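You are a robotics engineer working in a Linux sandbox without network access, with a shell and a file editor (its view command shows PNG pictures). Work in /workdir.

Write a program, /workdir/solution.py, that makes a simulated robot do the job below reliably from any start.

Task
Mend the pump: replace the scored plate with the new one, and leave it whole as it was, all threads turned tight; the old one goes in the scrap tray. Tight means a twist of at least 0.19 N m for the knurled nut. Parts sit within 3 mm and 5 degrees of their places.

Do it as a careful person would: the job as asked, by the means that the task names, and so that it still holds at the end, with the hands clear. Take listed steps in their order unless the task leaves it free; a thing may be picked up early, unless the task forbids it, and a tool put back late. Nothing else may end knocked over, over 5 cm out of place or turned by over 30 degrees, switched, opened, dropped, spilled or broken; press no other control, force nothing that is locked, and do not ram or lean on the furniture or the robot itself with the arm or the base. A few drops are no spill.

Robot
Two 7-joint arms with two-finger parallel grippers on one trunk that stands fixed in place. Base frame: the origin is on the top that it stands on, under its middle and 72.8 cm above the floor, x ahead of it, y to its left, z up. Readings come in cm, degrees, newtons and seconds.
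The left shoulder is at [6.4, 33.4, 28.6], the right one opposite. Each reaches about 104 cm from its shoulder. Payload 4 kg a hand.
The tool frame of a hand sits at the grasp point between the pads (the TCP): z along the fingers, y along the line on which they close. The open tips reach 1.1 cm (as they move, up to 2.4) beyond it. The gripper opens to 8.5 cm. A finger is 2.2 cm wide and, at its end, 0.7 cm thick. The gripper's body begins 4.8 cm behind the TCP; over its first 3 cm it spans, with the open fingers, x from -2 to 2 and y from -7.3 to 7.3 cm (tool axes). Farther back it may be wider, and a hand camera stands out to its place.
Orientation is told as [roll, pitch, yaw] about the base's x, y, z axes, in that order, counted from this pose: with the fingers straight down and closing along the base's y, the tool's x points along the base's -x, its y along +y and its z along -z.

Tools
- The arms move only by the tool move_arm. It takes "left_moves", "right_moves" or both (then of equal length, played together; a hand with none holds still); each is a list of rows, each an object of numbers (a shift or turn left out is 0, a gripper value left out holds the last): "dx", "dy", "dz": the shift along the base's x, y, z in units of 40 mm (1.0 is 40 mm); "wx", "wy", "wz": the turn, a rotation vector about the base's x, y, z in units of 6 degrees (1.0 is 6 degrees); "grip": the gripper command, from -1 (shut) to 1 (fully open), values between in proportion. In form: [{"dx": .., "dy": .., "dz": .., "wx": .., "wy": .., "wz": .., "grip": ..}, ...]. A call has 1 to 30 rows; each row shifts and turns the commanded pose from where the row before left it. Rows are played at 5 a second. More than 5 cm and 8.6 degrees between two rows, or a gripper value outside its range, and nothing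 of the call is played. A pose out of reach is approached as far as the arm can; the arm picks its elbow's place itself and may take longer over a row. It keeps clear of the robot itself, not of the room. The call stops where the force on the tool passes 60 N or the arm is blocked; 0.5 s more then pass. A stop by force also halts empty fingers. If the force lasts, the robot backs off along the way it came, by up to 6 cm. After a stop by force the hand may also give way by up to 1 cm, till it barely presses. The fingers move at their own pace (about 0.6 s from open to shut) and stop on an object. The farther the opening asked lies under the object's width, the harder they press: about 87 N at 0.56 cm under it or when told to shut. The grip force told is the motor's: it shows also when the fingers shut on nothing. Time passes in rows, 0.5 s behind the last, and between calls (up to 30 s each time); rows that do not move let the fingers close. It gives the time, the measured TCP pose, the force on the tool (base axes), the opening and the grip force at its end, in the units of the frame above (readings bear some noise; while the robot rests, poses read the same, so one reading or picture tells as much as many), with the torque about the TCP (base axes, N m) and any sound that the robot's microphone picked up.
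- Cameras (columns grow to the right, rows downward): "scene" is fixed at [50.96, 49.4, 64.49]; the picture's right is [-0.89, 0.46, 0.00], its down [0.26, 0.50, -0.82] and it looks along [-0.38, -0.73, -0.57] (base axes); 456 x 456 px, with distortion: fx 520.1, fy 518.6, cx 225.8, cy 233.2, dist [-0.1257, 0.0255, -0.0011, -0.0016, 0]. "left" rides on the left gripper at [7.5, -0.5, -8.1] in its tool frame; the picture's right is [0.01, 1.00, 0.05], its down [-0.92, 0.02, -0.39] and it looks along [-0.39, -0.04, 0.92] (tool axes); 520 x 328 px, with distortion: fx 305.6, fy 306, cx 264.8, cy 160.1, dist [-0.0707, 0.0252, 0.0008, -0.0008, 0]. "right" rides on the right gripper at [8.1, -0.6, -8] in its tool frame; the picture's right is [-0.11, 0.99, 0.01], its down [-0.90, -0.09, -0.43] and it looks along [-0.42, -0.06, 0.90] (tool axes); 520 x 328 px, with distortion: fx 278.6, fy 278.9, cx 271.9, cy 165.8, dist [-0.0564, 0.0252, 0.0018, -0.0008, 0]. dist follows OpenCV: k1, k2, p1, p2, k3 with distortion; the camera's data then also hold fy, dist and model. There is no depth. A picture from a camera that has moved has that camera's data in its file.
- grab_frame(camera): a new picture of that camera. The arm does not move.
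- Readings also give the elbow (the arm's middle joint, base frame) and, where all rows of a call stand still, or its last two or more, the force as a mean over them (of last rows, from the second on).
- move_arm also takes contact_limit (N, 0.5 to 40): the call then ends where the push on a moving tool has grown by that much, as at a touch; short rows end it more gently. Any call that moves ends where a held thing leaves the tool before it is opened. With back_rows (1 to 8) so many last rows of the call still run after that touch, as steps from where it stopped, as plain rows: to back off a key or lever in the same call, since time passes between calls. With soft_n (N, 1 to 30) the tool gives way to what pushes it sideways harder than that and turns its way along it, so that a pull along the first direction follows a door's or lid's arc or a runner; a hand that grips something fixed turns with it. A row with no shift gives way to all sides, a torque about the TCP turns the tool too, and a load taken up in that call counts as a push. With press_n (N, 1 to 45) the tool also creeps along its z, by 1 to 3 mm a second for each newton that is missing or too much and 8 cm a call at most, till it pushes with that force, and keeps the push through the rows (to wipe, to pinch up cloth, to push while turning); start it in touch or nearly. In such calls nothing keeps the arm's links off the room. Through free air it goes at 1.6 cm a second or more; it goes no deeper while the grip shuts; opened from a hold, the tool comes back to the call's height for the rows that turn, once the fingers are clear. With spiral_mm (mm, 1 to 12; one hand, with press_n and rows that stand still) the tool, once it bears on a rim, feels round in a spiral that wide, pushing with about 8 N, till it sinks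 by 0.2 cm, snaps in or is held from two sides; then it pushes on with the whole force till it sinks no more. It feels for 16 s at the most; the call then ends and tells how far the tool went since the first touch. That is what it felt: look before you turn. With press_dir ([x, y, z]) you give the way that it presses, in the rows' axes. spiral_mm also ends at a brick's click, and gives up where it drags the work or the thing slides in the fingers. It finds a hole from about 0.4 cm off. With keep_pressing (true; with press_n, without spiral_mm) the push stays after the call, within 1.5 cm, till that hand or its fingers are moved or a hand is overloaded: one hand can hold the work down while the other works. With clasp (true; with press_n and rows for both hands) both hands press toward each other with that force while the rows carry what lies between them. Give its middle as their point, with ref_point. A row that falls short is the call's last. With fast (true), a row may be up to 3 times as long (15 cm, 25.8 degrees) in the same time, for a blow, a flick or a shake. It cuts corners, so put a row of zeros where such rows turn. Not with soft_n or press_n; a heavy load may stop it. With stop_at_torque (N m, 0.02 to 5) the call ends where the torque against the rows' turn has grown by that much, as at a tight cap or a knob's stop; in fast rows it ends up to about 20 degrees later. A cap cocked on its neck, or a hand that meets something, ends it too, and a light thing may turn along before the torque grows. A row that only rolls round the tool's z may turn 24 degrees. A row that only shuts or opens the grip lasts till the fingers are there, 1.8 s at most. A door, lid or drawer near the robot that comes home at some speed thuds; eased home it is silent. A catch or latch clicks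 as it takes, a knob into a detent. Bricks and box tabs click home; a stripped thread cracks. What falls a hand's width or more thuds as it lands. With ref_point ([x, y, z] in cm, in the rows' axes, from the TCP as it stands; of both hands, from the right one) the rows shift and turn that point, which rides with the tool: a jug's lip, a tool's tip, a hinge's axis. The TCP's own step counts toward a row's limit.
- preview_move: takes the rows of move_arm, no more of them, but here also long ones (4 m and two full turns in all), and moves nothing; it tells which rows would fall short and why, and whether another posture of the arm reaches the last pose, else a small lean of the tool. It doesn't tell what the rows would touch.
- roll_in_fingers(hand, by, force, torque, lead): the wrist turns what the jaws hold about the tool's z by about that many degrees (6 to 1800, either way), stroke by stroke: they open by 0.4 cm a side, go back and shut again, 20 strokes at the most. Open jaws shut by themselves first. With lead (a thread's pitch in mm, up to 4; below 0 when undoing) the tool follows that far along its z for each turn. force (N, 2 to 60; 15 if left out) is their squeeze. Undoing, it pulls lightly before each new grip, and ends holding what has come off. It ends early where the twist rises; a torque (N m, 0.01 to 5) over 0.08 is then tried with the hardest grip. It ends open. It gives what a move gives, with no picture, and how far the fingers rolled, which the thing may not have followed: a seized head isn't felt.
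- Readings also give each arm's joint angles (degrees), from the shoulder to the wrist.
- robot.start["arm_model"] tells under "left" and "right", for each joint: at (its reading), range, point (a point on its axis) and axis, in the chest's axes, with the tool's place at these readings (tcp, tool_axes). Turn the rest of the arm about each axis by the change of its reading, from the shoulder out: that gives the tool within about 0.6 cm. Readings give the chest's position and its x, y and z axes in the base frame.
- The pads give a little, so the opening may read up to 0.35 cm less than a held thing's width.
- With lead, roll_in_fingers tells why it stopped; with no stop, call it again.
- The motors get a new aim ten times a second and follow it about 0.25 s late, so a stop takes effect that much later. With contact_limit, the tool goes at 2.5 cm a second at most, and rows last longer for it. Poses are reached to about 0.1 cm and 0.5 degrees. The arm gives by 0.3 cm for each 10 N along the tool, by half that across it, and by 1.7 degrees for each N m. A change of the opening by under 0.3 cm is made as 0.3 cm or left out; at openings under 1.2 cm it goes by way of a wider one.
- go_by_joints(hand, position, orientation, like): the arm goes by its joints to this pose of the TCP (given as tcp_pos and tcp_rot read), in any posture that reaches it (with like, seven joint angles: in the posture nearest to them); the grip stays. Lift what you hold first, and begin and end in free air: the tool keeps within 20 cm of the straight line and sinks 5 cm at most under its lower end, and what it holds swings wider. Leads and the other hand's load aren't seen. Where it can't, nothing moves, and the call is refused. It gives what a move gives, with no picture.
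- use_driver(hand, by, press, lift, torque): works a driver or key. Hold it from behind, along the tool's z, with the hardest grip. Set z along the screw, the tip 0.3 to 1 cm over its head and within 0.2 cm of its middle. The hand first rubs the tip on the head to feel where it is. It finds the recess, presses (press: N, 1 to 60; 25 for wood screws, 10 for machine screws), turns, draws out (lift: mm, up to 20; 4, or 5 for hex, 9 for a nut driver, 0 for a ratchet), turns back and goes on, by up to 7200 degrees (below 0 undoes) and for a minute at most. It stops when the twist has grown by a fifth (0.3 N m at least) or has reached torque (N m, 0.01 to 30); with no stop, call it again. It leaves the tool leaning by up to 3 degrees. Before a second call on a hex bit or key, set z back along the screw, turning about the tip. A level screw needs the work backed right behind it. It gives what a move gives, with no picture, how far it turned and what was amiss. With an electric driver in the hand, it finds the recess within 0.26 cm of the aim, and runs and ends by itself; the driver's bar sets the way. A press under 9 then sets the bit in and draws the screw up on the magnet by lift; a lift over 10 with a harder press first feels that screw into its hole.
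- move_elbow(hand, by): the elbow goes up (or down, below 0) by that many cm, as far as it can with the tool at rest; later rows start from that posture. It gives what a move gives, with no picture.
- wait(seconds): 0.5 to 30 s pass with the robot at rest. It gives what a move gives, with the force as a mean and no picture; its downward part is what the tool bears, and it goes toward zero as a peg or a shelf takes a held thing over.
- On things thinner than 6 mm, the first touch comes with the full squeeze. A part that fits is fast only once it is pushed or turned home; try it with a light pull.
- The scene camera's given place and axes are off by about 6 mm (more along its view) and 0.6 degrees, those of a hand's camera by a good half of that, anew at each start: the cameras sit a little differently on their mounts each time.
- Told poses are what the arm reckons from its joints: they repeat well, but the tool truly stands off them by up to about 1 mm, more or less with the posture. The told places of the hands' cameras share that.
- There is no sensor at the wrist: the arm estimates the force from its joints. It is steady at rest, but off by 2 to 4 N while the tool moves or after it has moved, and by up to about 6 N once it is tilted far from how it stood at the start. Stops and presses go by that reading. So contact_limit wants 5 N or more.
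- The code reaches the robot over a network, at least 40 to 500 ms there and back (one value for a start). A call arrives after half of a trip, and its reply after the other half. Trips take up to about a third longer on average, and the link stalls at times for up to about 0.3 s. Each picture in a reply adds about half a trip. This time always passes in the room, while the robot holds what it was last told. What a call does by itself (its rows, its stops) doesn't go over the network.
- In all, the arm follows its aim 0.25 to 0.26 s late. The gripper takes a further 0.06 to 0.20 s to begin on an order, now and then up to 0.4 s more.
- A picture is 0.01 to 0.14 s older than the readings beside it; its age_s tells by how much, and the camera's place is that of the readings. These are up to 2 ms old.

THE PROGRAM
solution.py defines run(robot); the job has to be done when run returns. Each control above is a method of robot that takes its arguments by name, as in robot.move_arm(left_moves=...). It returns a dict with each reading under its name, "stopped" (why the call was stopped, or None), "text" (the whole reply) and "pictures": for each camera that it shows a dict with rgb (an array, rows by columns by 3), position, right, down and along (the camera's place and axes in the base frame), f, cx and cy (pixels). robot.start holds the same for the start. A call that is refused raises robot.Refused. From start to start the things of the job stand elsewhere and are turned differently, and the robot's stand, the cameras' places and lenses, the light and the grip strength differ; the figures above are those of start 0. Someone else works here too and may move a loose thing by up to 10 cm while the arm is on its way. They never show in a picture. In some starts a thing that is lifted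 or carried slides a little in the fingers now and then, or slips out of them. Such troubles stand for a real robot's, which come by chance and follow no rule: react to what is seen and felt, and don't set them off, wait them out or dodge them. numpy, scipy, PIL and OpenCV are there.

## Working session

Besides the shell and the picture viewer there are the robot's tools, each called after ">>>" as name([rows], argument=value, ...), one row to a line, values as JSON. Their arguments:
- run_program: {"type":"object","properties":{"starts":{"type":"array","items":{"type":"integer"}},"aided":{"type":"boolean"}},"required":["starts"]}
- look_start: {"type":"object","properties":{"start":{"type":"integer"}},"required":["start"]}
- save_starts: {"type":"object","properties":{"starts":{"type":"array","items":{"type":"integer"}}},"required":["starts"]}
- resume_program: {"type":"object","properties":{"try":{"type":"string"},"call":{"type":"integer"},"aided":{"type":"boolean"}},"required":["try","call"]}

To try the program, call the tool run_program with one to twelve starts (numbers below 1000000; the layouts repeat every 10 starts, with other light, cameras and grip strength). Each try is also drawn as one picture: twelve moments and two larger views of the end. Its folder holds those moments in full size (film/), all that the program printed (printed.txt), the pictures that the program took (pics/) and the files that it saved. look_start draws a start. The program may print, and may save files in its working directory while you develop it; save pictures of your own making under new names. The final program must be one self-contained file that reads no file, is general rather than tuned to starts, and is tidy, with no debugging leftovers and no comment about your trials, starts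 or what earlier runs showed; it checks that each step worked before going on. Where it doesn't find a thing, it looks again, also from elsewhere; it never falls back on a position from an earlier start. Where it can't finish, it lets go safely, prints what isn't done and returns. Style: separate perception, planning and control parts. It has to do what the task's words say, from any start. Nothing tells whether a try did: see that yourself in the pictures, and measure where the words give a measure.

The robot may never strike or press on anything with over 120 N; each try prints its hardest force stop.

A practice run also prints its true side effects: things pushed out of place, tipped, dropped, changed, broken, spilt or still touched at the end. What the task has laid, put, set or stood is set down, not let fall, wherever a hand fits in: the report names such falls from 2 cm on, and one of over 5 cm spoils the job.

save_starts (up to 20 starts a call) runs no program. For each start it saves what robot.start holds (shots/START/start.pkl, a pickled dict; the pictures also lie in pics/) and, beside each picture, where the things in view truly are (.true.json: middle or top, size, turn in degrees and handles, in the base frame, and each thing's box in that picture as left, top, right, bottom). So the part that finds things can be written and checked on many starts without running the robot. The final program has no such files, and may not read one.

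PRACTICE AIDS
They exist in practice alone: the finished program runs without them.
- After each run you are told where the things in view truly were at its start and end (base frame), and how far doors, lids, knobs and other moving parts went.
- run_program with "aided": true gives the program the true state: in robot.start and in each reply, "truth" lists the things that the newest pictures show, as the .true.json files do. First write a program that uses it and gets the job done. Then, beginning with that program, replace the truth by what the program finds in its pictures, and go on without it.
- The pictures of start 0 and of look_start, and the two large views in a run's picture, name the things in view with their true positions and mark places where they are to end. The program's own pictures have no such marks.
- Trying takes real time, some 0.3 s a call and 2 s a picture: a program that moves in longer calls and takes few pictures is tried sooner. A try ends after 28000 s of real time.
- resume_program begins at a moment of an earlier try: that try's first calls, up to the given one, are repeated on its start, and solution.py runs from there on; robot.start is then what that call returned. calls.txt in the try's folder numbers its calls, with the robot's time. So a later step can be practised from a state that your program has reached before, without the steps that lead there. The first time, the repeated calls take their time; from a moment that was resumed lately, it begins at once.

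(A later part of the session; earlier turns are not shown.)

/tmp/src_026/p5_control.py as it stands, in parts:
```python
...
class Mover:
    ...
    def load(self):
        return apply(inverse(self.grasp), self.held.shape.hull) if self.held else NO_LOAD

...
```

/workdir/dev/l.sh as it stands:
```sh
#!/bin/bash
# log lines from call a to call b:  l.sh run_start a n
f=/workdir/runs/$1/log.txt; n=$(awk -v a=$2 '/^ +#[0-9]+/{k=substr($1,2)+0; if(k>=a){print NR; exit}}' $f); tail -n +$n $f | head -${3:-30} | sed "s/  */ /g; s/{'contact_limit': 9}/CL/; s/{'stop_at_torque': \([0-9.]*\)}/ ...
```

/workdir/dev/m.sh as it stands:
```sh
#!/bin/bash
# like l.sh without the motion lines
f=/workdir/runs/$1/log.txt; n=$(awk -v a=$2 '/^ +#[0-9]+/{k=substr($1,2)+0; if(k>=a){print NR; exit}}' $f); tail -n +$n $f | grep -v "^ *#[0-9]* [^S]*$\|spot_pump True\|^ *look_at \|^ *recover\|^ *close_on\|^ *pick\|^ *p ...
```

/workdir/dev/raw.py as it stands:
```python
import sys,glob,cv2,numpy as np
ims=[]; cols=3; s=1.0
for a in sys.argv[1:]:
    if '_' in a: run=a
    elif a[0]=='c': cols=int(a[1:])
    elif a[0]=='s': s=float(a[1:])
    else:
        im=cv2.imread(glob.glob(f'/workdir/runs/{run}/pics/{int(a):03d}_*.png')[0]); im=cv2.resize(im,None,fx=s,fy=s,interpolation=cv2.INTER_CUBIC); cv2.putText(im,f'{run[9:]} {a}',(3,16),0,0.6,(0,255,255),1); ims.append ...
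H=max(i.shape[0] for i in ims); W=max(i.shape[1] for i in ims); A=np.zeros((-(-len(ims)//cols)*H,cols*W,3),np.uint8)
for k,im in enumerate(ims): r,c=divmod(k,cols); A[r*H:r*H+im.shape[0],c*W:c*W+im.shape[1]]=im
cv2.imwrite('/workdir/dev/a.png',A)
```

```bash
cd /workdir && bash dev/l.sh 026_start245 1296 60 170 | grep -v "spot " | cut -c1-175
```

```text
 #1297 2158.6 l 2 [11.25 -6.62 9.38] [0.9 -0.1 -157.5] F [-0 1 -1] Mz -0.17 w 3.54 0.2 q [96 30 19 114 -15 38 -90] 
 #1298 2159.5 l 1 [11.21 -6.68 9.64] [0.5 0.3 -158 ] F [-0 2 -1] Mz -0.06 w 3.54 0.0 q [96 30 19 114 -14 39 -90] 
 #1299 2160.6 l 2 [11.21 -6.69 9.62] [0.6 0.3 -158 ] F [-0 2 -1] Mz -0.04 w 3.54 0.0 q [96 30 19 114 -14 39 -90] 
 #1300 2162.6 l 6 [11.22 -6.67 9.64] [0.4 -0.2 -119.1] F [1 0 -1] Mz -0.23 w 3.54 0.0 q [104 31 30 114 -23 41 -121] 
 1368 spot_pump True 0.70/0.71/0.71x2 (10.85,-12.17,-0.33 h85.6 t0.0) ERR [0.05 0.03 -0.01] yaw -0.4 tt 0 0.1s
 #1302 2164.2 l 2 [11.34 -6.65 9.72] [-0.1 -0.2 -118.3] F [-0 1 -1] Mz -0.26 w 3.54 0.0 q [103 31 30 113 -23 41 -121] 
 #1303 2165.3 l 2 [11.23 -6.59 9.64] [0.2 0.1 -118.3] F [-0 2 -0] Mz -0.17 w 3.54 0.1 q [104 31 30 114 -23 41 -122] 
 #1304 2166.6 l 2 [11.25 -6.58 9.64] [0.1 0.1 -118.2] F [-1 2 -0] Mz -0.11 w 2.58 61.3 q [104 31 30 114 -23 41 -122] 
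 #1305 2167.5 l 1 [11.25 -6.57 9.64] [0.2 -0.1 -118.2] F [-0 5 16] Mz -0.19 w 2.58 61.6 q [104 31 30 114 -23 41 -122] 
 #1306 2168.4 l 1 [11.25 -6.56 9.63] [0.3 -0.5 -118.1] F [-0 4 28] Mz -0.13 w 2.58 61.8 q [103 31 30 114 -23 40 -121] 
 #1307 2169.4 l 1 [11.25 -6.56 9.62] [0.4 -0.6 -118 ] F [0 5 35] Mz -0.12 w 2.58 61.9 q [103 31 30 114 -23 40 -121] 
 #1308 2170.9 l 4 [11.26 -6.56 9.29] [0.6 -0.6 -127.7] F [2 0 28] Mz -0.21 w 2.58 61.9 q [101 31 26 114 -21 39 -114] 
 1376 spot_pump True 0.73/0.73/0.70x2 (10.83,-12.16,-0.33 h85.6 t0.0) ERR [0.03 0.04 -0.01] yaw -0.4 tt 0 0.1s
 #1310 2173.3 l 2 [11.24 -6.51 9.29] [0.5 -0.6 -127.8] F [1 1 2] Mz -0.3 w 3.43 0.0 q [101 31 26 114 -21 39 -114] 
 #1311 2174.3 l 1 [11.22 -6.57 9.69] [0.4 0.3 -128.6] F [1 2 1] Mz -0.25 w 3.43 0.0 q [102 31 27 114 -20 40 -114] 
 #1312 2175.4 l 2 [11.21 -6.58 9.67] [0.4 0.3 -128.6] F [1 2 1] Mz -0.25 w 3.43 0.1 q [102 31 27 114 -20 40 -114] 
 #1313 2176.7 l 3 [11.2 -6.6 9.69] [0.4 0.2 -118.8] F [0 2 1] Mz -0.11 w 3.43 0.1 q [104 31 30 114 -22 41 -122] 
 1381 spot_pump True 0.71/0.71/0.71x2 (10.79,-12.12,-0.33 h85.7 t0.0) ERR [-0.01 0.08 -0.01] yaw -0.3 tt 0 0.1s
 #1315 2178.3 l 2 [11.24 -6.53 9.65] [-0.1 0.2 -118.3] F [1 2 2] Mz -0.25 w 3.43 0.1 q [103 31 29 113 -22 41 -122] 
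 #1316 2179.8 l 2 [11.23 -6.53 9.66] [-0.1 0.2 -118.3] F [2 1 2] Mz -0.19 w 2.58 61.5 q [103 31 29 113 -22 41 -122] 
 #1317 2180.8 l 1 [11.23 -6.52 9.65] [-0.1 0 -118.2] F [1 4 18] Mz -0.17 w 2.58 61.8 q [103 31 29 114 -23 41 -122] 
 #1318 2181.7 l 1 [11.25 -6.52 9.65] [0 -0.4 -118.1] F [0 5 33] Mz -0.11 w 2.58 61.7 q [103 31 29 114 -23 41 -122] 
 #1319 2182.6 l 1 [11.26 -6.52 9.64] [0.1 -0.5 -118.1] F [0 6 37] Mz -0.11 w 2.58 61.6 q [103 31 29 114 -23 40 -122] 
 #1320 2184.1 l 4 [11.23 -6.53 9.29] [0.3 -0.8 -128.1] F [-1 2 27] Mz -0.25 w 2.58 61.7 q [100 30 26 114 -21 39 -113] 
 1388 spot_pump True 0.72/0.72/0.70x2 (10.81,-12.10,-0.33 h85.7 t0.0) ERR [0.01 0.1 -0.01] yaw -0.3 tt 0 0.1s
 #1322 2186.3 l 2 [11.23 -6.5 9.28] [0.2 -0.7 -128.2] F [-0 1 0] Mz -0.18 w 3.43 0.0 q [100 31 26 114 -21 39 -113] 
 #1323 2187.3 l 1 [11.19 -6.61 9.65] [0.2 -0.2 -128.2] F [0 0 -0] Mz -0.35 w 3.43 0.0 q [101 30 26 114 -20 40 -114] 
 #1324 2188.4 l 2 [11.22 -6.57 9.63] [0.1 -0.2 -128.2] F [0 0 -0] Mz -0.36 w 3.43 0.2 q [101 30 26 114 -20 40 -114] 
 #1325 2189.7 l 3 [11.23 -6.58 9.64] [0.1 -0.2 -118.5] F [-0 2 0] Mz -0.1 w 3.43 0.2 q [103 31 29 114 -22 40 -122] 
 1393 spot_pump True 0.72/0.72/0.72x2 (10.82,-12.08,-0.34 h85.7 t0.0) ERR [0.02 0.02 -0.02] yaw -0.3 tt 0 0.1s
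 #1327 2191.3 l 2 [11.23 -6.56 9.67] [-0.4 0.2 -118.6] F [1 1 0] Mz -0.16 w 3.43 0.1 q [103 31 29 113 -22 42 -122] 
 #1328 2192.4 l 2 [11.24 -6.47 9.63] [0.1 0.2 -118.6] F [2 1 -0] Mz -0.17 w 3.43 0.0 q [103 31 29 114 -22 41 -122] 
 #1329 2193.9 l 2 [11.25 -6.45 9.63] [0.1 -0.3 -118.5] F [1 1 -0] Mz 0.11 w 2.58 61.4 q [103 31 29 114 -22 40 -122] 
 #1330 2195.0 l 1 [11.24 -6.45 9.63] [0.2 -0.4 -118.4] F [2 3 14] Mz -0.01 w 2.58 62.0 q [103 31 29 114 -22 40 -122] 
 #1331 2195.9 l 1 [11.24 -6.44 9.62] [0.3 -0.5 -118.3] F [-0 5 31] Mz 0.0 w 2.58 62.0 q [103 31 29 114 -23 40 -122] 
 #1332 2196.8 l 1 [11.24 -6.44 9.62] [0.3 -0.6 -118.3] F [0 5 33] Mz -0.01 w 2.58 61.3 q [103 30 29 114 -23 40 -122] 
 #1333 2198.3 l 4 [11.26 -6.47 9.32] [0.6 -0.5 -128.3] F [2 2 27] Mz -0.28 w 2.58 61.7 q [101 30 26 114 -21 39 -114] 
 1401 spot_pump True 0.74/0.74/0.70x2 (10.80,-12.09,-0.33 h85.5 t0.0) ERR [0 0.01 -0.01] yaw 0.5 tt 0 0.1s
 #1335 2200.5 l 2 [11.25 -6.43 9.31] [0.5 -0.4 -128.3] F [1 2 0] Mz -0.27 w 3.43 0.1 q [101 30 26 114 -21 39 -114] 
 #1336 2201.4 l 1 [11.22 -6.51 9.62] [0.4 0 -128.4] F [0 2 -0] Mz -0.2 w 3.43 0.1 q [101 30 26 114 -20 40 -114] 
 #1337 2202.6 l 2 [11.23 -6.51 9.61] [0.4 0 -128.4] F [0 2 -0] Mz -0.2 w 3.43 0.0 q [101 30 26 114 -20 40 -114] 
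 #1338 2203.9 l 3 [11.23 -6.5 9.63] [0.4 0 -118.7] F [-0 2 0] Mz -0.31 w 3.43 0.1 q [103 31 29 114 -22 40 -122] 
 1406 spot_pump True 0.72/0.72/0.72x2 (10.78,-12.05,-0.34 h85.5 t0.0) ERR [-0.02 0.05 -0.02] yaw -0.5 tt 0 0.1s
 #1340 2205.7 l 2 [11.21 -6.46 9.67] [-0.1 0 -118.3] F [0 2 0] Mz -0.3 w 3.43 0.2 q [103 31 29 114 -22 41 -122] 
 #1341 2207.0 l 2 [11.23 -6.47 9.66] [-0.1 0 -118.2] F [-0 3 2] Mz -0.44 w 2.55 61.6 q [103 31 29 114 -22 41 -122] 
 #1342 2207.9 l 1 [11.22 -6.46 9.65] [0 -0.2 -118.1] F [-0 2 15] Mz -0.1 w 2.55 61.9 q [103 31 29 114 -22 41 -122] 
 #1343 2208.8 l 1 [11.23 -6.45 9.65] [0 -0.6 -118 ] F [-0 4 31] Mz -0.21 w 2.55 61.4 q [102 30 28 114 -23 40 -122] 
 #1344 2209.7 l 1 [11.22 -6.44 9.63] [0.3 -0.9 -118 ] F [-0 4 36] Mz -0.13 w 2.55 61.5 q [102 30 28 115 -23 40 -122] 
 #1345 2211.2 l 4 [11.22 -6.46 9.31] [0.3 -0.6 -128.2] F [1 1 27] Mz -0.16 w 2.58 62.3 q [100 30 25 114 -21 39 -114] 
 1413 spot_pump True 0.72/0.72/0.69x2 (10.76,-12.05,-0.34 h85.6 t0.0) ERR [0.06 0.05 -0.02] yaw -0.4 tt 0 0.1s
 #1347 2213.7 l 2 [11.22 -6.41 9.3 ] [0.3 -0.6 -128.2] F [1 2 -0] Mz -0.27 w 3.43 0.1 q [100 30 25 114 -21 39 -114] 
 #1348 2214.6 l 1 [11.17 -6.51 9.73] [0.2 -0.1 -128.3] F [1 2 -0] Mz -0.39 w 3.43 0.1 q [101 30 26 114 -20 40 -115] 
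```

```bash
cd /workdir && bash dev/l.sh 026_start246 578 75 190 | cut -c1-200
```

```text
 #578 1137.0 r 12 [12.25 -11.24 15.59] [0 -0.1 15 ] F [1 0 1] Mz 0.1 w 8.47 0.0 q [67 4 -8 136 1 40 120] 
 633 match_pump 0.61 (14.11,-14.17,-0.67 h-83.0 t0.3) 0.4s
 633 match_pump 0.47 (13.70,-14.17,-0.87 h-83.2 t0.2) 0.4s
 633 match_pump 0.62 (13.85,-14.66,-0.66 h-83.1 t0.3) 0.3s
 633 match_pump 0.53 (14.19,-15.00,-0.60 h-83.2 t0.2) 0.3s
 633 match_pump 0.57 (14.40,-14.71,-0.65 h-83.1 t0.3) 0.3s
 633 match_pump 0.57 (14.63,-14.53,-0.68 h-83.1 t0.1) 0.4s
 calib [0.15 -0.11 -0.78] [-0.14 -0.22 0.31] (14.24,-14.52,-0.01 h-83.5 t0.0) 1.0
 close_on new plate (0.77,0.00,2.46 h180.0 t155.0)
 #581 1146.9 r 30 [21.94 -41.94 8.69] [-26.4 -14.7 139 ] F [-0 1 1] Mz 0.0 w 8.47 0.0 q [-24 37 56 140 -48 62 76] 
 #582 1148.7 r 5 [19.39 -45.52 7.71] [-25.6 -22.4 109.2] F [-0 0 0] Mz 0.11 w 8.47 0.1 q [-40 44 60 140 -52 68 70] 
 #583 1150.0 r 2 [19.41 -45.48 7.74] [-25.6 -22.4 109.2] F [-0 -1 -0] Mz 0.02 w 7.08 0.0 q [-40 44 60 140 -52 68 70] 
 638 spot new plate True 0.80/0.80/0.80x1 loose (20.38,-44.63,1.47 h-81.3 t23.9) ERR [-0.04 -0.04 0.05] yaw -0.3 tt 24 0.0s
 #585 1151.7 r 2 [19.46 -45.53 7.63] [-25.6 -22.4 109.2] F [-0 -1 -1] Mz -0.02 w 7.08 0.1 q [-40 44 60 140 -52 68 70] 
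 #586 1152.8 r 2 [19.52 -45.44 7.63] [-26 -22 109.4] F [-0 -2 -1] Mz 0.03 w 7.08 0.1 q [-40 44 59 141 -53 68 71] 
 #587 1154.0 r 2 [19.5 -45.53 7.61] [-26.2 -22.2 109.1] F [-1 -1 -2] Mz -0.03 w 7.08 0.0 q [-41 45 59 140 -53 69 71] 
 #588 1156.6 r 9 CL [19.55 -45.51 3.85] [-26.2 -22.2 109.1] F [1 -0 1] Mz 0.21 w 7.08 0.0 q [-45 52 54 141 -60 66 78] 
 644 spot new plate True 0.09/0.81/0.15x9 loose (19.09,-44.64,1.08 h-75.4 t15.9) ERR [0.01 0.06 -0.03] yaw 0.6 tt 16 0.2s
MISHAP #589 the new plate has moved
 recover
 #590 1159.0 r 5 [19.51 -45.53 7.65] [-26.2 -22.2 109.1] F [-2 -0 -2] Mz -0.26 w 7.08 0.0 q [-41 44 59 140 -53 68 71] 
 look_at_pump
 look_at [14.24 -14.52 4.3 ] 28 None
 #591 1161.3 r move_elbow {'by': 15} [19.5 -45.56 7.69] [-26.2 -22.2 109.1] F [0 -2 -1] Mz -0.03 w 7.08 0.0 q [-63 33 25 140 -44 50 53] ['right hand out of reach, approached as far as the ar
 #593 1166.0 r 15 [13.06 -18.5 22.03] [0.3 0 105 ] F [1 -1 1] Mz 0.05 w 7.08 0.0 q [37 -15 -19 135 -6 60 -128] 
 #594 1167.4 r 2 [13.06 -18.49 22.04] [0.3 0 105 ] F [2 -1 1] Mz 0.08 w 8.47 0.1 q [37 -15 -19 135 -6 60 -128] 
 650 spot_pump True 0.53/0.53/0.53x2 (14.26,-14.50,-0.01 h-83.6 t0.0) ERR [0.06 0 0 ] yaw -0.6 tt 0 0.1s
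 plan move new plate seat Move(177,right,bench,(28.00,-33.00,-0.01 h-90.4 t0.0)) 0.2s
 pick new plate Move(177,right,bench,(28.00,-33.00,-0.01 h-90.4 t0.0))
 close_on new plate (4.77,0.00,2.46 h180.0 t155.0)
 #597 1172.4 r 15 [19.52 -49.29 7.24] [-16.5 -20.1 111.1] F [-0 -0 0] Mz 0.04 w 8.47 0.1 q [-71 30 2 133 -25 42 24] 
 #598 1173.8 r 2 [19.54 -49.25 7.24] [-16.4 -20.1 111.1] F [-0 -1 1] Mz 0.04 w 7.08 0.1 q [-71 30 2 133 -25 42 24] 
 654 spot new plate True 0.84/0.84/0.84x1 loose (19.15,-44.66,1.06 h-74.9 t16.1) ERR [0.07 0.04 -0.04] yaw 0.1 tt 16 0.0s
 #600 1175.4 r 2 [19.65 -49.32 7.24] [-16.4 -20.1 111.1] F [-1 -1 0] Mz 0.08 w 7.08 0.1 q [-71 30 2 133 -25 42 23] 
 #601 1177.7 r 8 CL [19.7 -49.19 4.41] [-16.6 -19.8 111.7] F [0 -2 1] Mz -0.06 w 7.08 0.1 q [-72 35 1 134 -27 36 27] STOP stopped in row 8 (right hand): force 
 #602 1179.1 r 3 CL [19.55 -49.17 4.36] [-16.2 -19.9 111.5] F [-2 0 0] Mz -0.17 w 7.08 0.1 q [-72 35 1 134 -27 35 27] STOP stopped in row 3 (right hand): force 
MISHAP #602 the fingers didn't get round the new plate
 recover
 #603 1180.7 r 4 [19.57 -49.18 6.99] [-16.3 -19.9 111.5] F [0 1 -0] Mz -0.11 w 7.08 0.0 q [-71 30 2 133 -25 41 24] 
 plan move new plate seat Move(180,right,bench,(28.00,-33.00,-0.01 h-89.9 t0.0)) 0.2s
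 pick new plate Move(180,right,bench,(28.00,-33.00,-0.01 h-89.9 t0.0))
 close_on new plate (0.91,0.00,2.46 h180.0 t150.0)
 #605 1182.7 r 3 [18.72 -45.57 7.06] [-17.3 -24.9 113.1] F [-0 -1 -1] Mz -0.04 w 7.08 0.2 q [-70 31 2 136 -24 42 24] 
 #606 1183.8 r 2 [18.72 -45.58 7.05] [-17.3 -24.9 113.1] F [-0 -0 -1] Mz -0.04 w 7.08 0.1 q [-70 31 2 136 -24 42 24] 
 662 spot new plate True 0.20/0.88/0.38x9 loose (19.13,-44.50,0.52 h-71.9 t4.1) ERR [0.02 0.02 0.02] yaw 0.1 tt 4 0.2s
 #608 1185.8 r 3 [19.27 -45.17 6.61] [-1.1 -25.9 108.8] F [-1 -1 -1] Mz 0.06 w 7.08 0.0 q [-49 31 10 133 -17 43 2] 
 #609 1187.0 r 2 [19.29 -45.2 6.6 ] [-1.1 -25.9 108.8] F [-0 -1 -1] Mz 0.07 w 7.08 0.1 q [-49 31 10 133 -17 43 2] 
 #610 1189.7 r 9 CL [19.39 -45.22 3.42] [-0.9 -26.2 108.1] F [-1 -0 3] Mz -0.03 w 7.08 0.1 q [-50 37 8 134 -20 37 4] STOP stopped in row 9 (right hand): force 
 #611 1190.8 r 2 CL [19.43 -45.22 3.29] [-1.6 -26.1 108.9] F [0 -0 11] Mz -0.06 w 7.15 2.8 q [-51 37 7 134 -20 36 5] 
 667 spot new plate True 0.79/0.79/0.79x1 loose (19.09,-44.47,0.46 h-71.7 t4.0) ERR [-0.02 0.05 -0.03] yaw 0.3 tt 4 0.0s
 #613 1192.4 r 2 [19.33 -45.23 3.25] [-1.9 -26 109.2] F [3 2 19] Mz 0.02 w 7.25 7.2 q [-51 37 7 134 -20 36 6] 
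 #614 1193.6 r 2 [19.34 -45.22 3.22] [-1.8 -26.1 109.3] F [5 1 25] Mz 0.01 w 7.32 10.6 q [-51 37 7 134 -20 36 6] 
 #615 1195.0 r 2 [19.17 -45.02 2.67] [0 -25.9 108.2] F [3 0 15] Mz 0.17 w 7.48 11.8 q [-49 38 8 134 -20 35 4] 
MISHAP #615 the arm fell short
 recover
 #616 1197.7 r 2 [19.09 -45.05 2.86] [-0.3 -25.8 108.2] F [-2 0 -0] Mz -0.14 w 8.52 0.1 q [-50 38 8 134 -20 35 5] 
 plan move new plate seat Move(193,right,bench,(28.00,-33.00,-0.01 h-86.7 t0.0)) 0.2s
 pick new plate Move(193,right,bench,(28.00,-33.00,-0.01 h-86.7 t0.0))
 close_on new plate (-2.96,0.00,2.45 h180.0 t145.0)
 #618 1199.8 r 4 [18.04 -41.58 5.51] [0.1 -31.6 108.5] F [2 -2 0] Mz 0.07 w 8.52 0.0 q [-48 35 8 136 -19 42 3] 
 #619 1201.0 r 2 [18.07 -41.52 6.19] [-1.1 -31.2 109.1] F [0 -2 -1] Mz -0.12 w 8.52 0.0 q [-49 34 8 136 -19 43 4] 
 #620 1202.4 r 2 [18.07 -41.53 6.19] [-1.1 -31.2 109.1] F [0 -1 -1] Mz -0.11 w 7.12 0.0 q [-49 34 8 136 -19 43 4] 
 676 spot new plate True 0.03/0.84/0.33x9 loose (17.88,-44.80,0.44 h-70.8 t4.2) ERR [-0.04 0.12 -0.05] yaw 0.2 tt 4 0.2s
 #622 1204.4 r 3 [16.76 -41.88 6.17] [-2.5 -31.2 110.3] F [-0 -1 -0] Mz -0.13 w 7.12 0.0 q [-52 34 8 137 -18 42 7] 
 #623 1205.6 r 2 [16.78 -41.88 6.17] [-1.6 -31.2 109.9] F [0 -1 -1] Mz -0.1 w 7.12 0.2 q [-51 34 9 137 -18 42 6] 
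 #624 1207.9 r 8 CL [16.83 -41.9 2.7 ] [-1.8 -31.1 110.3] F [-0 -1 1] Mz 0.16 w 7.12 0.2 q [-53 40 7 137 -20 35 9] 
 680 spot new plate True 0.83/0.83/0.83x1 loose (17.86,-44.80,0.44 h-70.9 t4.0) ERR [-0.05 0.12 -0.06] yaw 0.1 tt 4 0.0s
 #626 1209.9 r 2 [16.83 -41.91 2.71] [-1.8 -31.1 110.3] F [-0 -1 1] Mz 0.17 w 4.68 24.3 q [-53 40 7 137 -20 35 9] 
 #627 1211.7 r 5 CL [16.81 -41.86 4.19] [-1.8 -31.3 110.3] F [0 0 -6] Mz -0.15 w 4.68 24.6 q [-52 38 8 137 -19 38 8] 
 683 spot_held new plate True 0.63/0.77/0.77x2 held (17.87,-44.68,2.05 h-70.8 t3.5) ERR [-0.04 0.14 -0.04] yaw 0.2 tt 3 0.0s
 plan move new plate seat Move(110,right,bench,(28.00,-33.00,-0.01 h-85.8 t0.0)) 0.2s
 put new plate Move(110,right,bench,(28.00,-33.00,-0.01 h-85.8 t0.0))
 set_down new plate Move(110,right,bench,(28.00,-33.00,-0.01 h-85.8 t0.0))
 #630 1216.5 r 15 [27.74 -30.15 4.03] [-0.9 -34.3 94.9] F [0 -1 -4] Mz -0.07 w 4.68 25.5 q [-38 40 -7 140 -49 31 -4] 
 687 spot_held new plate True 0.10/0.81/0.16x19 held (27.98,-33.06,1.45 h-85.7 t1.7) ERR [-0.02 0.13 -0.04] yaw 0.3 tt 2 0.2s
```

```bash
cd /workdir && bash dev/l.sh 026_start242 528 52 170 | cut -c1-180; echo ======; bash dev/m.sh 026_start253 655 22 | cut -c1-200
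```

```text
 #528 1171.5 l 20 [15.39 3.27 6.54] [-0.1 -5 131.9] F [-1 1 -3] Mz 0.29 w 4.51 55.8 q [81 28 14 126 -16 32 -6] 
 581 spot_held scored plate True 0.82/0.82/0.82x2 held (15.21,3.37,4.25 h-47.9 t0.4) ERR [0.01 -0.03 0.05] yaw 0.1 tt 0 0.0s
 #530 1176.8 l 17 CL [15.32 3.19 2.2 ] [-0.1 -4.6 131.9] F [-1 1 -3] Mz 0.03 w 4.51 56.1 q [78 35 10 128 -19 23 -4] STOP stopped in row 17 (left hand): force 
 #531 1178.6 l 2 CL [15.4 3.2 2.16] [-0.1 -4.6 131.9] F [1 0 -2] Mz 0.01 w 4.51 56.1 q [78 35 10 128 -19 23 -4] STOP stopped in row 2 (left hand): force 
 #532 1180.3 l 2 [15.4 3.19 2.17] [-0.1 -4.6 131.9] F [0 -0 1] Mz -0.01 w 7.01 0.0 q [78 35 10 128 -19 23 -4] 
 #533 1182.3 l 5 [15.4 3.19 6.57] [-0.1 -4.6 131.9] F [-0 1 -0] Mz -0.06 w 7.01 0.0 q [81 28 13 126 -15 31 -7] 
 586 spot scored plate True 0.77/0.77/0.77x1 loose (15.27,3.30,-0.11 h-47.9 t0.1) ERR [-0.03 0 -0.01] yaw 0.1 tt 0 0.0s
 find_tray
 look_at [14.52 4.09 2.86] 32 None
 #536 1186.3 l 8 [18.63 3.05 24.72] [0.2 -0.2 135.1] F [1 0 0] Mz 0.19 w 7.01 0.1 q [83 6 18 112 -2 62 -19] 
 #537 1188.0 l 2 [18.68 3.08 24.63] [0.1 0.3 135.1] F [-1 1 1] Mz 0.2 w 8.48 0.1 q [83 6 18 112 -2 62 -19] 
 590 tray True (14.55,4.11,-0.54 h132.4 t0.0) [22.9 12.95 6.8 ] [{'name': 'scrap tray', 'top': [14.6, 4.2, -0.2], 'size': [22.0, 11.9], 'yaw': -48.0}, {'name': 'scrap tra
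STEP #538 t=1188 real=1970,314MB fit new plate
 plan move new plate seat Move(74,left,seat,(20.77,-27.01,2.79 h-51.9 t0.0)) 1.3s
 pick new plate Move(74,left,seat,(20.77,-27.01,2.79 h-51.9 t0.0))
 look_at_pump
 look_at [20.77 -27.01 3.67] 28 None
 #540 1194.5 l 12 [23.77 -27.22 21.73] [-0.1 -0.1 135.1] F [-2 2 -0] Mz 0.19 w 8.48 0.1 q [80 49 18 48 -14 84 -22] 
 593 spot_pump True 0.59/0.59/0.59x2 (20.71,-27.00,-0.54 h-51.7 t0.0) ERR [0.01 0 0.05] yaw 0.3 tt 0 0.1s
 close_on new plate (-3.18,0.00,2.42 h180.0 t140.0)
 #543 1200.2 l 15 [38.34 -47.39 6.93] [6.6 32 131.4] F [-2 1 -0] Mz 0.39 w 8.48 0.0 q [74 72 17 35 -14 42 -15] 
 #544 1201.8 l 2 [38.36 -47.38 6.91] [6.6 32 131.4] F [-2 1 -0] Mz 0.4 w 7.01 0.1 q [74 72 17 35 -14 42 -15] 
 598 spot new plate True 0.82/0.82/0.82x1 loose (39.87,-49.78,0.57 h-52.4 t9.3) ERR [0.02 0.01 -0.04] yaw 0.6 tt 9 0.0s
 #546 1205.3 l 9 CL [38.42 -47.39 3.45] [6.5 32.5 131.3] F [-1 -2 -0] Mz 0.41 w 7.01 0.2 q [74 74 17 37 -14 38 -15] 
 600 spot new plate True 0.85/0.85/0.85x1 loose (39.86,-49.76,0.57 h-52.4 t9.3) ERR [0 0.03 -0.03] yaw 0.6 tt 9 0.0s
 #548 1207.6 l 2 [38.34 -47.31 3.3 ] [6.5 32.5 131.3] F [-1 0 -1] Mz 0.32 w 7.01 0.0 q [74 74 17 37 -14 37 -15] 
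 #549 1209.0 l 2 [38.31 -47.37 3.41] [6.6 32 131.4] F [-1 0 0] Mz 0.17 w 7.01 0.1 q [74 74 17 36 -14 39 -15] 
 #550 1211.0 l 2 [38.28 -47.38 3.37] [6.5 32 131.8] F [-1 -1 1] Mz 0.35 w 4.51 55.4 q [74 74 17 36 -14 39 -16] 
 #551 1213.3 l 5 CL [38.27 -47.37 4.78] [6.5 31.8 131.8] F [-2 -1 -2] Mz 0.28 w 4.51 55.4 q [74 73 17 35 -14 40 -16] 
 605 spot_held new plate True 0.79/0.81/0.81x2 held (39.82,-49.80,2.00 h-52.0 t9.6) ERR [-0.03 -0.02 -0 ] yaw 1.0 tt 10 0.0s
 plan move new plate seat Move(23,left,seat,(20.71,-27.00,2.77 h-51.7 t0.0)) 0.0s
 put new plate Move(23,left,seat,(20.71,-27.00,2.77 h-51.7 t0.0))
 insert new plate Move(23,left,seat,(20.71,-27.00,2.77 h-51.7 t0.0))
 #554 1219.7 l 20 [18.7 -24.42 11.86] [-0.3 39.6 127.9] F [-0 -0 -3] Mz 0.33 w 4.51 55.9 q [115 41 39 112 -13 1 -27] 
 608 spot_held new plate True 0.79/0.81/0.81x2 held (20.69,-26.97,9.47 h-51.8 t0.2) ERR [-0.01 0.03 0.07] yaw 0.2 tt 0 0.0s
 608 shows_pump True 0.40/0.40/0.40x1 (20.71,-27.00,-0.54 h-51.7 t0.0) ERR [0.01 0 0.05] yaw 0.3 tt 0 0.0s
 #556 1226.6 l 4 CL [18.8 -24.47 11.68] [-0.3 39.6 127.9] F [-2 0 -2] Mz 0.34 w 4.51 55.8 q [115 42 38 112 2 1 -42] STOP stopped in row 2 (left hand): the arm was blocked
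 #557 1231.9 l 4 CL [18.42 -22.49 10.32] [-1.9 35.2 127.8] F [-1 1 -3] Mz 0.43 w 4.51 55.5 q [105 38 23 111 58 10 -94] STOP stopped in row 1 (left hand): force 
MISHAP #557 the new plate doesn't go into its seat
 recover
 #558 1234.3 l 7 CL [18.41 -22.53 12.51] [-1.9 35.2 127.8] F [-2 1 -4] Mz 0.36 w 4.51 55.9 q [101 35 18 110 56 14 -90] 
 look_at_pump
 look_at [20.71 -27 3.65] 28 None
 #560 1239.5 l 18 [31.93 -16.64 17.94] [-0.2 0.3 134.9] F [-1 0 -2] Mz 0.13 w 4.51 55.0 q [50 42 -24 72 18 69 -30] 
 614 spot_pump True 0.63/0.63/0.63x2 (20.79,-27.05,-0.54 h-51.7 t0.0) ERR [0.09 -0.05 0.06] yaw 0.3 tt 0 0.1s
 plan move new plate seat Move(23,left,seat,(20.79,-27.05,2.78 h-51.7 t0.0)) 0.0s
 put new plate Move(23,left,seat,(20.79,-27.05,2.78 h-51.7 t0.0))
 insert new plate Move(23,left,seat,(20.79,-27.05,2.78 h-51.7 t0.0))
 #563 1246.1 l 20 [18.79 -24.49 11.76] [-0.3 39.6 128.1] F [-1 -1 -3] Mz 0.36 w 4.51 55.6 q [114 41 36 112 53 2 -92] 
 617 spot_held new plate True 0.42/0.83/0.14x19 held (20.78,-27.02,9.40 h-51.6 t2.9) ERR [-0.03 -0.01 -0 ] yaw 0.4 tt 3 0.2s
 617 shows_pump True 0.39/0.39/0.39x1 (20.79,-27.05,-0.54 h-51.7 t0.0) ERR [0.09 -0.05 0.06] yaw 0.3 tt 0 0.0s
 #565 1248.6 l 2 [18.95 -24.55 11.7 ] [-0.3 36.9 128.1] F [-2 1 -2] Mz 0.4 w 4.51 55.3 q [105 38 25 109 53 8 -88] 
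======
 #660 1136.2 r 11 CL [22.36 26.68 10.67] [-0.1 20.3 -139 ] F [-1 -0 -3] Mz 0.01 w 5.47 55.4 q [95 44 24 86 -6 36 -34] STOP stopped in row 7 (right han
 716r spot cover True 0.82/0.82/0.82x1 seated (22.62,26.90,5.80 h-139.2 t0.0) rise -0.04 ERR [-0.08 0 -0.05] yaw -0.2 tt 0
STEP #664 t=1141 real=1814,313MB fit second nut
 plan move second nut seat Move(0,right,seat,(26.91,30.64,6.96 h70.8 t0.0))
 720r spot second nut True 0.59/0.59/0.57x6 loose (32.01,25.05,-0.24 h160.7 t0.1) ERR [-0.09 0.05 0.1 ] yaw -3.3 tt 0
 722r spot second nut False 0.30/0.34/0.30x6 loose (32.01,25.05,-0.24 h160.7 t0.1) ERR [-0.09 0.05 0.1 ] yaw -3.3 tt 0
MISHAP #670 the second nut isn't where it was
 find second nut
 736r locate second nut 4 22 | 0.74 (32.06,25.03,-0.30 h0.2 t0.0) ERR [-0.04 0.03 0.04] yaw 1.2 tt 0 | 0.37 (41.94,26.40,0.84 h-39.5 t69.8) ERR [10.26
 750r locate second nut 4 1.5 | 0.67 (32.06,25.03,-0.30 h-89.4 t0.0) ERR [-0.04 0.03 0.04] yaw 1.6 tt 0
 plan move second nut seat Move(14,right,seat,(26.91,30.64,6.96 h70.8 t0.0))
 754r spot second nut True 0.59/0.63/0.59x6 loose (32.03,25.00,-0.30 h165.6 t0.1) ERR [-0.07 0 0.04] yaw 1.6 tt 0
 757r spot second nut True 0.56/0.56/0.56x6 loose (32.07,24.99,-0.30 h165.6 t0.1) ERR [-0.03 -0 0.04] yaw 1.6 tt 0
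 763r spot_held second nut True 0.48/0.48/0.46x2 held (31.99,25.06,1.19 h165.6 t0.1) ERR [-0.01 -0.04 0.03] yaw 1.6 tt 0
 plan move second nut seat Move(0,right,seat,(26.91,30.64,6.96 h70.8 t0.0))
 insert second nut Move(0,right,seat,(26.91,30.64,6.96 h70.8 t0.0))
 766r spot_held second nut True 0.52/0.53/0.53x2 held (26.93,30.62,9.71 h71.0 t0.4) ERR [-0.07 0.03 0.05] yaw 1.0 tt 1
 774r spot second nut True 0.58/0.63/0.50x8 seated (26.92,30.70,7.56 h70.8 t0.0) rise 0.60 ERR [0.02 -0 -0 ] yaw 1.8 tt 0
 slide_pump (22.54,26.72,-0.25 h-139.3 t0.0)
 tighten second nut
 screw_down second nut
 778r spot second nut True 0.51/0.51/0.51x3 seated (26.94,30.66,7.55 h70.8 t0.0) rise 0.58 ERR [0.04 -0.04 -0.01] yaw 1.8 tt 0
```

```bash
cd /workdir && python dev/raw.py s0.9 c3 026_start246 638 644 654 662 667 676 && python - <<'E'
import json,glob
for r in ('026_start246','025_start236','023_start216','020_start206'):
    last=None
    for f in sorted(glob.glob(f'runs/{r}/pics/*.true.json'),key=lambda f:int(f.split('/')[-1].split('_')[0])):
        for t in json.load(open(f)):
            if t['name']=='plate rest' and 'centre' in t:
                k=(t['centre'],t['yaw'],t['size'])
                if k[:2]!=(last or [0,0])[:2]: print(r,f.split('/')[-1][:4],k)
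                last=k
E
```

```text
026_start246 044_ ([19.4, -47.7, 0.8], -140.0, [10.3, 5.6, 1.6])
026_start246 644_ ([19.4, -47.8, 0.8], -142.0, [10.3, 5.6, 1.6])
026_start246 662_ ([20.3, -47.8, 0.8], -144.0, [10.3, 5.6, 1.6])
026_start246 676_ ([19.1, -48.4, 0.8], -141.0, [10.3, 5.6, 1.6])
025_start236 045_ ([19.4, -47.7, 0.8], -140.0, [10.3, 5.6, 1.6])
025_start236 648_ ([21.0, -47.2, 0.8], -139.0, [10.3, 5.6, 1.6])
023_start216 044_ ([19.4, -47.7, 0.8], -140.0, [10.3, 5.6, 1.6])
023_start216 1021 ([19.4, -47.8, 0.8], -140.0, [10.3, 5.6, 1.6])
020_start206 043_ ([19.4, -47.8, 0.8], -140.0, [10.3, 5.6, 1.6])
```

View /workdir/dev/a.png

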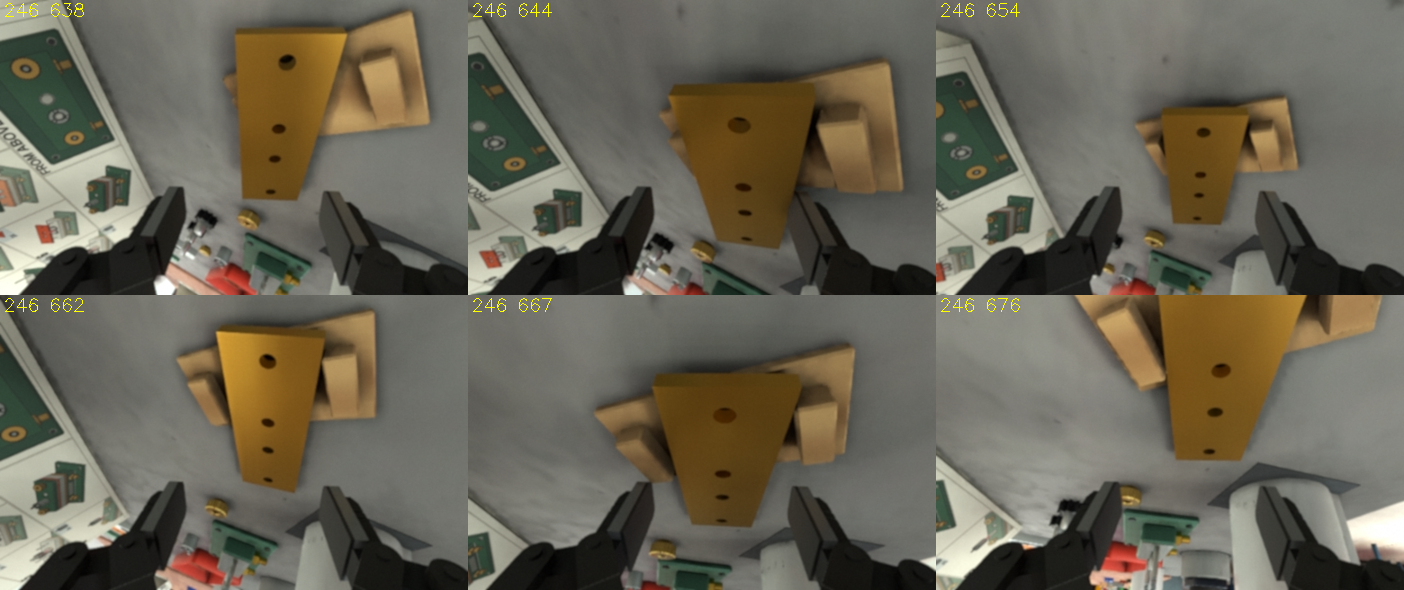

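```bash
cd /workdir; cat runs/02[356]*/log.txt | grep -o "HEARD.*" | sed 's/[0-9.]*//g' | sort | uniq -c | sort -rn | head
```

```text
      5 HEARD thud 
      3 HEARD thud, thud, thud, thud 
```

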